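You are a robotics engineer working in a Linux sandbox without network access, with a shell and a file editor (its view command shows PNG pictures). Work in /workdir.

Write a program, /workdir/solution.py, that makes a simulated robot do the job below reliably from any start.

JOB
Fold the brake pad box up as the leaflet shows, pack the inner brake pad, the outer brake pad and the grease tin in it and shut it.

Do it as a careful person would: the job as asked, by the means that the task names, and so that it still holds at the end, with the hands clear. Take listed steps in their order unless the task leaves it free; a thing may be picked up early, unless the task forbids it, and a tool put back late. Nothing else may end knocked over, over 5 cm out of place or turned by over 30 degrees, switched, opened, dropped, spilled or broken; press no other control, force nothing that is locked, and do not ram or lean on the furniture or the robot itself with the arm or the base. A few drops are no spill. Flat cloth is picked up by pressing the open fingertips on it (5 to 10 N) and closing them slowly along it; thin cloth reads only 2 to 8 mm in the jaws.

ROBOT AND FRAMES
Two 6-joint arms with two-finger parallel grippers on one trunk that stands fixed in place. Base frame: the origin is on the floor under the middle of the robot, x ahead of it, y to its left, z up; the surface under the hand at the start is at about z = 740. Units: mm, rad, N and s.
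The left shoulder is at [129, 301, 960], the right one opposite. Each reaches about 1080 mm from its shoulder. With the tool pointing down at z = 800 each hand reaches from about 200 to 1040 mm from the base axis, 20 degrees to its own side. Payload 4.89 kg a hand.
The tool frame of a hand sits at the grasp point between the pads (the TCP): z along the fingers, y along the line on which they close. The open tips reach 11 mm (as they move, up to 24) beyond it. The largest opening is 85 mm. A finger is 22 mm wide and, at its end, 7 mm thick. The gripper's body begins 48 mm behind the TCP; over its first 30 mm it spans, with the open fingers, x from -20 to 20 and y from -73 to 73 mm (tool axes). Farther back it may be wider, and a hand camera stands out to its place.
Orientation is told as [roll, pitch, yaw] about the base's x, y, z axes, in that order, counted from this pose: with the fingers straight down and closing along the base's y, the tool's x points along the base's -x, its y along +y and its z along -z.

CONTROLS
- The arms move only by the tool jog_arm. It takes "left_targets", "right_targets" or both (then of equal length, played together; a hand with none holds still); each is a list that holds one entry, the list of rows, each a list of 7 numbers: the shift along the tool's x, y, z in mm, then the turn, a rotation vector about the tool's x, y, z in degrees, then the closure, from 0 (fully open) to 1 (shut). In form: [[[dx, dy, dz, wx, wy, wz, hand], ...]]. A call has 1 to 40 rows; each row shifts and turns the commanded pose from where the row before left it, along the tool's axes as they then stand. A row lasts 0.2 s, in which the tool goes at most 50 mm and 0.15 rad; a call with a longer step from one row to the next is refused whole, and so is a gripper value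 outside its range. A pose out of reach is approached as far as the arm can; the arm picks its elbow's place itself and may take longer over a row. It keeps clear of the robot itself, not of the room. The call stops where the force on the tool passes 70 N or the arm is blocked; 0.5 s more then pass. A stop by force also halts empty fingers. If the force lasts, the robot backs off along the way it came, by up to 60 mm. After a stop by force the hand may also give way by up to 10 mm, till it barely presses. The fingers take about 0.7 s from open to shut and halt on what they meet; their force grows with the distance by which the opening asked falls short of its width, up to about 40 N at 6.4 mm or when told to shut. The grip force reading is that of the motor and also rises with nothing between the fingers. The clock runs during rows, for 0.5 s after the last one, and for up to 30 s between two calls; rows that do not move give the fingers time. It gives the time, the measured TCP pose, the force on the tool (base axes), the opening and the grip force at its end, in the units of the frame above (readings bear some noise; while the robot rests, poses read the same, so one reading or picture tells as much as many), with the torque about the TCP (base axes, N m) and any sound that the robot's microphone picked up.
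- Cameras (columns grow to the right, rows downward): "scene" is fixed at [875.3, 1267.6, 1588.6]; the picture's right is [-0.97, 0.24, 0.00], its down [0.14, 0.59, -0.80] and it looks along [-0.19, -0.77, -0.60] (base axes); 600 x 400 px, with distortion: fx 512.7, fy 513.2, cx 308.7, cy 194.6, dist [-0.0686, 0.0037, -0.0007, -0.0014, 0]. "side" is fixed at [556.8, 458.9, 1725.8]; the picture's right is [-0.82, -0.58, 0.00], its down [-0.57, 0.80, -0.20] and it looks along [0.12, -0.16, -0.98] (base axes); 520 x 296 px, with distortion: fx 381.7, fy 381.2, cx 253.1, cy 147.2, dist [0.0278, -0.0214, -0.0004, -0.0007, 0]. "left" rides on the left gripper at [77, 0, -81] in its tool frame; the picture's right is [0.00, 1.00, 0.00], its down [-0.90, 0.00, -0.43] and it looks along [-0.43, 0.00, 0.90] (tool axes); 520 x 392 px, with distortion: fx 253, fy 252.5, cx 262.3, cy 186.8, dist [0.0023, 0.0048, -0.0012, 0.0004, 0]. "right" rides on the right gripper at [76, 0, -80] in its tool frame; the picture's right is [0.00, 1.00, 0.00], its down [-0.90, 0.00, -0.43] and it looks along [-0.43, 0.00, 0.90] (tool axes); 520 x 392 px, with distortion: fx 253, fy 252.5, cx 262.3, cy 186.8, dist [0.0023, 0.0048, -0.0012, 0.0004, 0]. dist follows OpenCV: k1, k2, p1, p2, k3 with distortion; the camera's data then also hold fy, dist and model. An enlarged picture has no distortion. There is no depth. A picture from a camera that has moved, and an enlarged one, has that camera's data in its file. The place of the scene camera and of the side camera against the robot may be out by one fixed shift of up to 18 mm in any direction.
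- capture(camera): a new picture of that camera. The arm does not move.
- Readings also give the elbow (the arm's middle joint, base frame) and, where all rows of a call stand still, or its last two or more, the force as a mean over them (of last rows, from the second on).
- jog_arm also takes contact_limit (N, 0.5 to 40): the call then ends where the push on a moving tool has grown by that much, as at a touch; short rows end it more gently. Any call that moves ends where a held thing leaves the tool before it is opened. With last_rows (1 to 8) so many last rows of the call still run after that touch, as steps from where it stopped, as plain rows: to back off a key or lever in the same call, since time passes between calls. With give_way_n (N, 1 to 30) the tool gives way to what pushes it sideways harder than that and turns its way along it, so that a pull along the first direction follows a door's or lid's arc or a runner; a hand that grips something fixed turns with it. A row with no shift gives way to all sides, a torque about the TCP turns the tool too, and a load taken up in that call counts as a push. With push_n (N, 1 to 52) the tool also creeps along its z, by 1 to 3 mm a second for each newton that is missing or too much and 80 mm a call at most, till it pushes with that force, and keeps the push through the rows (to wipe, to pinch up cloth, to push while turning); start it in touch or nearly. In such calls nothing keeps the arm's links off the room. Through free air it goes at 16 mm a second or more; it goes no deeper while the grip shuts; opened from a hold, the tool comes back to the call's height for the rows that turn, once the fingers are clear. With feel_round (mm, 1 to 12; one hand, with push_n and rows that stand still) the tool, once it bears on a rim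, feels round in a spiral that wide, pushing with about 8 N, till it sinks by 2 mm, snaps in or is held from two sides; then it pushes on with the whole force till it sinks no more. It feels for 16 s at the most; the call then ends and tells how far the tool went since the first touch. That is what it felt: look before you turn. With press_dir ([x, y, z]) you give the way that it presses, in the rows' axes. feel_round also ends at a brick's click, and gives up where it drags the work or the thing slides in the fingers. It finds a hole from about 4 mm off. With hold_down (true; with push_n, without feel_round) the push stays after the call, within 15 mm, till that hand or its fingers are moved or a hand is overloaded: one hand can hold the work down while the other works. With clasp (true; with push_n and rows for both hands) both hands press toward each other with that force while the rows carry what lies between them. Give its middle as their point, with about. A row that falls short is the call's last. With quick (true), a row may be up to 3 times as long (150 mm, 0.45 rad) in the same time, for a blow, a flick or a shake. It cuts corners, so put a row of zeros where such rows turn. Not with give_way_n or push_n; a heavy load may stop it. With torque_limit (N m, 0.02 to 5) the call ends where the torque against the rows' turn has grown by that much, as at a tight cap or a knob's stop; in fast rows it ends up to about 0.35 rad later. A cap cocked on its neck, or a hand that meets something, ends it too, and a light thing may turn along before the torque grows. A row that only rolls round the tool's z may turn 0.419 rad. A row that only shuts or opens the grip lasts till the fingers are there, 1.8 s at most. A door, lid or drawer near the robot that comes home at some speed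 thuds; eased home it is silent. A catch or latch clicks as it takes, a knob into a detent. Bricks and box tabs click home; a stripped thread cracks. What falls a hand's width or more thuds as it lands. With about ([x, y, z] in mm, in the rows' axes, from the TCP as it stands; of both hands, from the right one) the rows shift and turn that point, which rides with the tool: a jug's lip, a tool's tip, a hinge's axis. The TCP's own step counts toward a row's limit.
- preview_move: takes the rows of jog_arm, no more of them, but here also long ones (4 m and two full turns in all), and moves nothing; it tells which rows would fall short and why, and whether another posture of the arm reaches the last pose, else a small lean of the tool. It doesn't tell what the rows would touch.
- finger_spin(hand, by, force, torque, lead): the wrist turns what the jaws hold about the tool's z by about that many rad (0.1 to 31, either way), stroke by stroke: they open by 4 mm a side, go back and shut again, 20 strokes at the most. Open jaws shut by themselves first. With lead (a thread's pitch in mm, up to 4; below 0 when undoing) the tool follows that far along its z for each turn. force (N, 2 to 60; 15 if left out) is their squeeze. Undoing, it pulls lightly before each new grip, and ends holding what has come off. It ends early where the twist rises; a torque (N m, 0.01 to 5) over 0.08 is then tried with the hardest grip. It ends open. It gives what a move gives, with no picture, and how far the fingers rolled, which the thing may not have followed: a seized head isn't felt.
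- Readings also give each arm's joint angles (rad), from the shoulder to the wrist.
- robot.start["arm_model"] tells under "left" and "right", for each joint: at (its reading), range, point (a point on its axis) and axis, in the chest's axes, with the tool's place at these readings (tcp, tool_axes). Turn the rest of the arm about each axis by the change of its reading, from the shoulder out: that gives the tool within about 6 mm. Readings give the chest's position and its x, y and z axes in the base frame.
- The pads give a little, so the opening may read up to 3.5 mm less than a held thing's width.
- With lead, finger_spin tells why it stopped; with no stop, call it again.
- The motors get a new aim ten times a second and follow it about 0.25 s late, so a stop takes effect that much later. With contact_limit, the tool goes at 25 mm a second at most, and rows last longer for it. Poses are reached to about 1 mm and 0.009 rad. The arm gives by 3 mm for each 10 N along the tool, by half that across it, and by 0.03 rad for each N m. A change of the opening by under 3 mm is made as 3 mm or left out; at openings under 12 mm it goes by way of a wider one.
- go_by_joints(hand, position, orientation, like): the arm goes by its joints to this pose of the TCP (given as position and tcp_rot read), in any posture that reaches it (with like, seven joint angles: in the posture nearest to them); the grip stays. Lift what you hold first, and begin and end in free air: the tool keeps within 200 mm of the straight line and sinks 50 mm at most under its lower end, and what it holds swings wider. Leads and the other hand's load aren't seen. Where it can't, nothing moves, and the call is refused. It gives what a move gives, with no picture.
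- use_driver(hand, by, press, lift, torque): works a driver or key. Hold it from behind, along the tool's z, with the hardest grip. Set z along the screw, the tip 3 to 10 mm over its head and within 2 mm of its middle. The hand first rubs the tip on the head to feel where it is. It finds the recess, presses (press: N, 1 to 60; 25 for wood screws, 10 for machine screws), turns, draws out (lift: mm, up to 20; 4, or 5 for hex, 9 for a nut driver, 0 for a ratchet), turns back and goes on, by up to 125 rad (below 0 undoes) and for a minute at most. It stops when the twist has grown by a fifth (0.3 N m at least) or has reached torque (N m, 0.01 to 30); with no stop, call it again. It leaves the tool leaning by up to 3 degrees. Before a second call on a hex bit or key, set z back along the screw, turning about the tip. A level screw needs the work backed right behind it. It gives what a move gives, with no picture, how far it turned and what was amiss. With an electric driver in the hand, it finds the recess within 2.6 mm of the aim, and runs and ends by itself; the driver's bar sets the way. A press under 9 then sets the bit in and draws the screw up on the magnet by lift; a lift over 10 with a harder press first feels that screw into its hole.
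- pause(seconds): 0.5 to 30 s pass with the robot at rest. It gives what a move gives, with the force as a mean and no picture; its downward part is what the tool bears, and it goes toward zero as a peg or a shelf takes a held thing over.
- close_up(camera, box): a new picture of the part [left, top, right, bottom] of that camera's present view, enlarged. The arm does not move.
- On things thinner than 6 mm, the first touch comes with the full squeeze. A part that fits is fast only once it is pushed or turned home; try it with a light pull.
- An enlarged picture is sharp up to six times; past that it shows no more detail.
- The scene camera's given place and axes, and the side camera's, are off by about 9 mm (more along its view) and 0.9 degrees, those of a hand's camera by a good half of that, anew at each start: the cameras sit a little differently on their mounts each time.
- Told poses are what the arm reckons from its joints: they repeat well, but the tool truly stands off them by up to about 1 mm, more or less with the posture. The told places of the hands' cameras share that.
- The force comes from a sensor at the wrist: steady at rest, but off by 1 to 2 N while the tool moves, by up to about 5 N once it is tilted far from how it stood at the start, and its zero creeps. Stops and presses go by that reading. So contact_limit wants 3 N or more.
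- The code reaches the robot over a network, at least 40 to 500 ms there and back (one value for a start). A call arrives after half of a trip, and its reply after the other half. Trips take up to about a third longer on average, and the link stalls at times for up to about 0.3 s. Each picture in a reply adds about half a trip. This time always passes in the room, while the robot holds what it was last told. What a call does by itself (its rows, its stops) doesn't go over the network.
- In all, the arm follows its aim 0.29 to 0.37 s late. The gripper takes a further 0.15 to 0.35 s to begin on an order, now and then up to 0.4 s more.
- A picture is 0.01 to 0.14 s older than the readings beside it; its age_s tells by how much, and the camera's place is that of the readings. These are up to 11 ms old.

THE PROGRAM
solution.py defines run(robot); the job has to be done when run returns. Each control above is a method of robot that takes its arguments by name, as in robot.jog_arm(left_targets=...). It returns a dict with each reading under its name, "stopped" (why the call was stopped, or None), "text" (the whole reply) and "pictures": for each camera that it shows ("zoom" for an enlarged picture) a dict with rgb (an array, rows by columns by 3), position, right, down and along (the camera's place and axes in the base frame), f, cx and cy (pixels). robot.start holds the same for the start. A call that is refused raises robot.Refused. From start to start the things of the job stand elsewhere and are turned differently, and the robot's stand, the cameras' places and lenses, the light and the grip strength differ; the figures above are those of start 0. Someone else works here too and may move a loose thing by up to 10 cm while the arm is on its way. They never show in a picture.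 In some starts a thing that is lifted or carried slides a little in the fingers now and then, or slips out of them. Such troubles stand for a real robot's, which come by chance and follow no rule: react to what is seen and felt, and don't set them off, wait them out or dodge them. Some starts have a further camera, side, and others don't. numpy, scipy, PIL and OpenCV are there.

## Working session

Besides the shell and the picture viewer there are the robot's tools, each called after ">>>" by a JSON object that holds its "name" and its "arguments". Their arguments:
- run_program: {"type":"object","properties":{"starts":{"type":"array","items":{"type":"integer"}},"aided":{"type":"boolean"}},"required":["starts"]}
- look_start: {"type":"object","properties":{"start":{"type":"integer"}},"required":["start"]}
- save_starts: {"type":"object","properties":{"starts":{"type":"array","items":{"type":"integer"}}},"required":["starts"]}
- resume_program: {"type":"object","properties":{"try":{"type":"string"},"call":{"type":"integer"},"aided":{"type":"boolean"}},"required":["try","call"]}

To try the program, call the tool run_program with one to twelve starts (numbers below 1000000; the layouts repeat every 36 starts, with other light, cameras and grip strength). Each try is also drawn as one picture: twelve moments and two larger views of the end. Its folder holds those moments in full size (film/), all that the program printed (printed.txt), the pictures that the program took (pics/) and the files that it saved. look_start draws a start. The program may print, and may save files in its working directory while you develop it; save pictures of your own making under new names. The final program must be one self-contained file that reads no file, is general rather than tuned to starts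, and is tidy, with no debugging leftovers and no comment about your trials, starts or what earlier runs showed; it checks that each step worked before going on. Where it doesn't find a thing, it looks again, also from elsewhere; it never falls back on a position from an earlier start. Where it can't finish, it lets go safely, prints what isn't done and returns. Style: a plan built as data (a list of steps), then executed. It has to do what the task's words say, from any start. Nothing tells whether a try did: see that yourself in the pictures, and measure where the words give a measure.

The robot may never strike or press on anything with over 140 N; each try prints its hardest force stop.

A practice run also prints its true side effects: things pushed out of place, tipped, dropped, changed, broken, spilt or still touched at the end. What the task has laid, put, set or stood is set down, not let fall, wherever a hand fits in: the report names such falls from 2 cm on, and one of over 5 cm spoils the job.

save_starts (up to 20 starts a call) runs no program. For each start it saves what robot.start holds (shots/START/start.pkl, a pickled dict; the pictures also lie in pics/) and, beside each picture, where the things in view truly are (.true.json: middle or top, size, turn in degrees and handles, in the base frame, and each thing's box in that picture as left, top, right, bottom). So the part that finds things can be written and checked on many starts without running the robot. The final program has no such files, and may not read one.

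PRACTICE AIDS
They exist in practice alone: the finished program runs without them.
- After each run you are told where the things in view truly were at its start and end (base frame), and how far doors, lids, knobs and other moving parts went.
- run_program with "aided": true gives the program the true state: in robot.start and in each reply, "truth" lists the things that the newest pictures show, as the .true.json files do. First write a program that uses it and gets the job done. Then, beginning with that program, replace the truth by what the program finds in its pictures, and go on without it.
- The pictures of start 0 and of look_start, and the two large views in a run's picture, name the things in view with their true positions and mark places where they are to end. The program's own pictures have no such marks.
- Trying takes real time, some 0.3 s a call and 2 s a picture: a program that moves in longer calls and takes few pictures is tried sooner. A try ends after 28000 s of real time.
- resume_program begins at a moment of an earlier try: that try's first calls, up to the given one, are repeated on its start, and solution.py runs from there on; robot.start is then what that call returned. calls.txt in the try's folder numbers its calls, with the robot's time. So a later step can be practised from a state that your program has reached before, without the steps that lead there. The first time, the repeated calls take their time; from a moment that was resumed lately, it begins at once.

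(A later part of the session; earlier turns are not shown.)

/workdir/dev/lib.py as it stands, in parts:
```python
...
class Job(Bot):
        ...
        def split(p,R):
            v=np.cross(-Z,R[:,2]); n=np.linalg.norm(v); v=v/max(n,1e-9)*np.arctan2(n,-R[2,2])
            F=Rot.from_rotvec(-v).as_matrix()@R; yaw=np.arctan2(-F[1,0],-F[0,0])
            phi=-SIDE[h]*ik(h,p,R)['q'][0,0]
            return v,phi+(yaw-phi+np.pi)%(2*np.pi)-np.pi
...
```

>>> {"name": "resume_program", "arguments": {"try": "044_start23", "call": 309, "aided": true}}

```text
start 23: the program ran to its end; ended at 761 s after 59 calls; force stops 0; side effects: none; picture: runs/045_start23/film.png
truly, at the start (base frame, mm): brake pad box middle [624.0, -117.0, 741.0], turned 91.0 degrees; inner brake pad middle [1053.0, -308.0, 749.0], turned -116.0 degrees; brake pad box inside top [622.0, -117.0, 743.0], turned 91.0 degrees; outer brake pad middle [889.0, -267.0, 749.0], turned -6.0 degrees; grease tin middle [752.0, -313.0, 749.0], turned -32.0 degrees; box leaflet middle [718.0, -519.0, 873.0], turned -178.0 degrees; brake pad box right back ear middle [527.0, -6.0, 741.0], turned to 0.0 degrees (shut 90.0, open 0.0); brake pad box right side middle [622.0, -4.0, 741.0], turned to 0.0 degrees (shut 90.0, open 0.0); brake pad box right lid wing middle [433.0, -17.0, 741.0], turned to 0.0 degrees (shut 90.0, open 0.0); brake pad box back wall middle [528.0, -119.0, 741.0], turned to -0.0 degrees (shut 90.0, open 0.0); brake pad box right front ear middle [720.0, -3.0, 741.0], turned to -0.0 degrees (shut 90.0, open 0.0); brake pad box lid middle [438.0, -120.0, 741.0], turned to 0.0 degrees (shut 90.0, open 0.0); brake pad box front wall middle [720.0, -116.0, 741.0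], turned to -0.0 degrees (shut 90.0, open 0.0); brake pad box left back ear middle [531.0, -231.0, 741.0], turned to 0.0 degrees (shut 90.0, open 0.0); brake pad box wall top middle [745.0, -115.0, 741.0], turned to -0.0 degrees (shut 90.0, open 0.0); brake pad box left side middle [626.0, -230.0, 741.0], turned to 0.0 degrees (shut 90.0, open 0.0)
truly, at the end (base frame, mm): brake pad box middle [663.0, -117.0, 741.0], turned 89.0 degrees; inner brake pad middle [1002.0, -306.0, 749.0], turned -94.0 degrees; brake pad box inside top [661.0, -117.0, 743.0], turned 89.0 degrees; outer brake pad middle [669.0, -169.0, 752.0], turned 1.0 degrees; grease tin middle [659.0, -117.0, 752.0], turned 49.0 degrees; brake pad box left lid wing middle [587.0, -200.0, 837.0], turned to 103.6 degrees (shut 90.0, open 0.0); brake pad box lid flap middle [603.0, -117.0, 911.0], turned to 57.3 degrees (shut 90.0, open 0.0); brake pad box lid middle [572.0, -116.0, 838.0], turned to 60.6 degrees (shut 90.0, open 0.0); brake pad box left back ear middle [591.0, -183.0, 762.0], turned to 87.8 degrees (shut 90.0, open 0.0); brake pad box left side middle [662.0, -208.0, 763.0], turned to 91.8 degrees (shut 90.0, open 0.0); box leaflet middle [712.0, -538.0, 873.0], turned -180.0 degrees; brake pad box right lid wing middle [589.0, -33.0, 837.0], turned to 102.6 degrees (shut 90.0, open 0.0); brake pad box back wall middle [573.0, -116.0, 756.0], turned to 42.0 degrees (shut 90.0, open 0.0); brake pad box right back ear middle [599.0, -49.0, 763.0], turned to 103.7 degrees (shut 90.0, open 0.0); brake pad box right side middle [664.0, -26.0, 763.0], turned to 89.6 degrees (shut 90.0, open 0.0); brake pad box wall top middle [734.0, -118.0, 785.0], turned to 90.2 degrees (shut 90.0, open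 0.0)
truly, parts that move: brake pad box right back ear turns from 90 (shut) to 0 (open) degrees: 0 at the start, 0 to 172 on the way, 103.7 at the end; brake pad box right side turns from 90 (shut) to 0 (open) degrees: 0 at the start, 0 to 91.1 on the way, 89.6 at the end; brake pad box right lid wing turns from 90 (shut) to 0 (open) degrees: 0 at the start, 0 to 115.9 on the way, 102.6 at the end; brake pad box back wall turns from 90 (shut) to 0 (open) degrees: -0 at the start, -0.3 to 75 on the way, 42 at the end; brake pad box right front ear turns from 90 (shut) to 0 (open) degrees: -0 at the start, -0 to -0 on the way, -0 at the end; brake pad box lid turns from 90 (shut) to 0 (open) degrees: 0 at the start, 0 to 100.6 on the way, 60.6 at the end; brake pad box front wall turns from 90 (shut) to 0 (open) degrees: -0 at the start, -0 to 90.6 on the way, 89.3 at the end; brake pad box left back ear turns from 90 (shut) to 0 (open) degrees: 0 at the start, 0 to 115.6 on the way, 87.8 at the end
1  28.9] F [ 0.  -0.9 -0.4] w 0.0  
      [98.5, 99.1, 57.1, 58.1, 23.0, 91.3, 91.0, 86.2, 86.5] [ 635.  -118.2]
(44, 40, 32, 25) | r tip [  0.3 120.1  57.6] F [1.3 1.6 2.4] w 0.0 | l tip [ -0.6 -86.2  28.9] F [-0.4 -1.  -0.3] w 0.0  
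      [98.5, 99.1, 56.7, 81.1, 16.6, 91.3, 91.0, 86.2, 86.5] [ 634.8 -118.2]
(90, 48, 33, 22) | r tip [ 0.7 60.9 63.5] F [0.7 3.5 1.9] w 0.0 | l tip [ -0.1 -88.1  29.3] F [ 0.2 -5.  -0.8] w 0.0  
      [146.2, 115.9, 56.7, 85.4, 61.4, 91.3, 91.0, 113.1, 154.6] [ 637.  -117.6]
resume 701.1
low | r tip [ 0.5 49.6 56.9] F [1.9 1.7 4.3] w 0.0 | l tip [   0.1 -111.1   67.9] F [-0.  -0.6 -1.4] w 0.0  
      [160.4, 114.4, 56.7, 92.7, 67.0, 91.8, 91.0, 113.1, 164.9] [ 641.8 -118. ]
tuck (-78, 59) | r tip [ 0.1 54.2 56.8] F [1.7 1.3 3.8] w 0.0 | l tip [  0.2 -89.1  58.7] F [ 0.5 -0.2 -0.2] w 0.0  
      [160.5, 114.1, 56.7, 92.7, 67.0, 91.8, 91.0, 113.1, 165.1] [ 642.  -118.2]
tuck (-71, 53) | r tip [ 0.3 54.3 56.8] F [1.2 1.1 4. ] w 0.0 | l tip [  0.3 -81.8  52.7] F [ 0.3 -0.3  0. ] w 0.0  
      [160.5, 114.0, 56.7, 92.7, 67.1, 91.8, 91.0, 113.1, 165.2] [ 642.  -118.2]
tuck (-62.5, 49) | r tip [ 0.2 54.7 57.1] F [1.  2.7 4.7] w 0.0 | l tip [  0.4 -73.8  48.2] F [-0.1 -2.2 -0.5] w 0.0  
      [160.1, 113.1, 63.7, 92.6, 66.6, 91.8, 91.0, 112.8, 165.4] [ 642.2 -118.2]
enter | r tip [ 0.7 45.3 51.1] F [1.2 3.4 4.2] w 0.0 | l tip [  0.3 -73.6  48.7] F [-0.3 -1.5 -0.3] w 0.0  
      [170.1, 111.0, 71.7, 99.3, 69.2, 91.8, 91.0, 112.6, 172.0] [ 647.  -117.4]
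      [170.1, 111.0, 68.4, 99.3, 69.3, 91.8, 90.9, 112.6, 172.0] [ 647.  -117.4]
(90, 86, 44, 4) | r tip [ 0.5 40.9 50.1] F [-0.9  3.3  8. ] w 0.0  
      [172.0, 113.4, 69.7, 100.6, 70.2, 91.8, 90.4, 112.9, 172.0] [ 655.  -117.4]
[]
(90, 91, 46, 0) | r tip [ 0.7 39.8 50.2] F [-0.6  7.  15.6] w 0.0  
      [172.0, 113.4, 73.2, 99.3, 73.1, 91.9, 89.9, 115.5, 172.0] [ 662.4 -117.2]
[]
(90, 96, 48, 0) | r tip [-0.4 45.9 50. ] F [-0.   3.7 14.6] w 0.0  
      [172.0, 113.4, 74.1, 98.8, 73.8, 91.9, 89.8, 115.6, 172.0] [ 663.  -117.2]
[]
  short right 61.8 y 3.0 mm and 0.0 rad)
right joints allow a turn about the tool's z of: [2.793, -3.316]
chest position: [-0.3, -0.1, 959.9]
chest axes: [[1.0, 0.0, 0.0003], [0.0, 1.0, -0.0001], [-0.0003, 0.0001, 1.0]]
      [172.0, 113.4, 74.9, 98.4, 74.5, 91.9, 89.7, 115.6, 172.0] [ 663.  -117.2]
      [172.0, 113.4, 75.3, 98.2, 74.8, 91.9, 89.7, 115.6, 172.0] [ 663.  -117.2]
      [103.6, 102.6, 57.3, 60.6, 42.0, 91.8, 89.6, 87.8, 103.7] [ 663.  -117.3]
```

```bash
cd /workdir
grep -n -B1 -A12 "^pre" runs/044_start23/printed.txt | cut -c1-150 | head -20; python3 - <<'E'
import pickle,numpy as np
np.set_printoptions(precision=0,suppress=True)
H=pickle.load(open('runs/044_start23/cmdlog.pkl','rb'))
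calls={l.split()[1]:l.split()[0] for l in open('runs/044_start23/calls.txt') if 'jog' in l}
for t,pl,pr,c,g in H[20:38]: print(calls.get(f'{t:.1f}'),t,pl,pr)
E
```

```text
15-hold | l tip [ -1.2 -34.6   4.8] F [-0.  -4.7 25.1] w 0.0  
16:pre | r tip [ -0.5 266.4  -0.1] F [0.2 9.9 5.5] w 0.0  
17-      [98.5, 99.1, 90.3, -0.0, 0.0, 91.6, 91.1, 86.3, 86.5] [ 633. -117.]
18-up | r tip [ -0.5 243.2  76. ] F [-0.1 12.5  6.9] w 0.0  
19-      [98.5, 99.1, 65.8, 33.5, 0.0, 91.6, 91.1, 86.3, 86.5] [ 633.8 -117.4]
20-      [98.5, 99.1, 57.1, 12.2, 0.0, 91.6, 91.1, 86.3, 86.5] [ 633.8 -117.4]
21-unhold | l tip [ -0.3 -34.9   5.5] F [1.1 0.3 1.6] w 0.0  
22-    box [ 634.7 -118. ] 93.2 tilt 0 {'L lid wing': 98, 'L back ear': 86, 'L side': 92, 'lid': 12, 'lid flap': 57, 'R lid wing': 99, 'R side': 91, '
23-    inner brake pad [1053.0, -308.0, 749.0] -116.0 0
24-    inner brake pad [1002.0, -306.0, 749.0] -94.0 0
25-  short right 64.7 hort by 5.0 mm and 0.087 rad)
26-right joints allow a turn about the tool's z of: [4.363, -1.571]
27-chest position: [0.1, -0.0, 959.9]
28-chest axes: [[1.0, 0.0, 0.0002], [0.0, 1.0, 0.0], [-0.0002, 0.0, 1.0]]
243 553.4 [665.6, -108.3, 768.2] [337.3, -130.5, 776.2]
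244 557.6 [665.6, -108.4, 768.1] [365.9, -129.4, 764.1]
247 562.0 [666.2, -108.4, 768.1] [390.3, -130.5, 840.2]
250 566.2 [666.2, -108.4, 768.1] [334.6, -134.5, 837.0]
253 570.1 [666.1, -108.4, 768.1] [519.6, -360.3, 981.7]
254 571.9 [668.3, -109.5, 768.9] [519.8, -360.2, 981.5]
255 576.1 [518.8, 238.7, 980.0] [519.9, -359.9, 981.4]
260 582.4 [518.9, 238.6, 980.0] [1038.5, -311.5, 801.9]
261 584.7 [518.9, 238.6, 979.9] [1038.8, -311.9, 783.4]
262 588.5 [518.9, 238.6, 979.9] [935.3, -323.1, 782.0]
263 590.0 [519.1, 238.5, 979.8] [934.7, -322.8, 881.1]
266 594.3 [518.8, 238.6, 980.0] [993.0, -310.2, 865.5]
267 595.9 [519.0, 238.5, 979.9] [992.9, -308.9, 846.1]
268 597.7 [518.9, 238.5, 979.9] [992.9, -308.9, 846.1]
269 599.3 [518.9, 238.5, 979.9] [990.6, -309.4, 865.6]
270 603.1 [518.7, 238.9, 980.1] [626.9, -69.7, 817.2]
271 605.0 [518.6, 238.8, 980.2] [627.1, -69.8, 766.7]
272 606.5 [518.2, 239.1, 980.4] [627.1, -69.8, 766.4]
```

```bash
cd /workdir; ls; ls dev runs | head -100; cat dev/mk.sh; wc -l dev/lib.py
```

```text
dev
pics
runs
shots
solution.py
start0
tmp
dev:
e1.py
e10.py
e11.py
e12.py
e13.py
e14.py
e15.py
e16.py
e17.py
e18.py
e19.py
e2.py
e20.py
e21.py
e22.py
e23.py
e24.py
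e25.py
e3.py
e4.py
e5.py
e6.py
e7.py
e8.py
e9.py
kin.py
lib.py
mk.sh

runs:
003_start4
004_start10
005_start10
006_start10
007_start10
008_start10
009_start10
010_start23
011_start23
012_start23
013_start23
014_start23
015_start23
016_start23
017_start23
018_start23
019_start23
020_start23
021_start23
022_start23
023_start23
024_start23
025_start23
026_start23
027_start23
028_start23
029_start23
030_start23
031_start23
032_start23
033_start23
034_start23
035_start23
036_start23
037_start23
038_start23
039_start23
040_start23
041_start23
042_start23
043_start23
044_start23
045_start23
#!/bin/bash
cd /workdir; cat dev/lib.py dev/$1.py > solution.py
442 dev/lib.py
```

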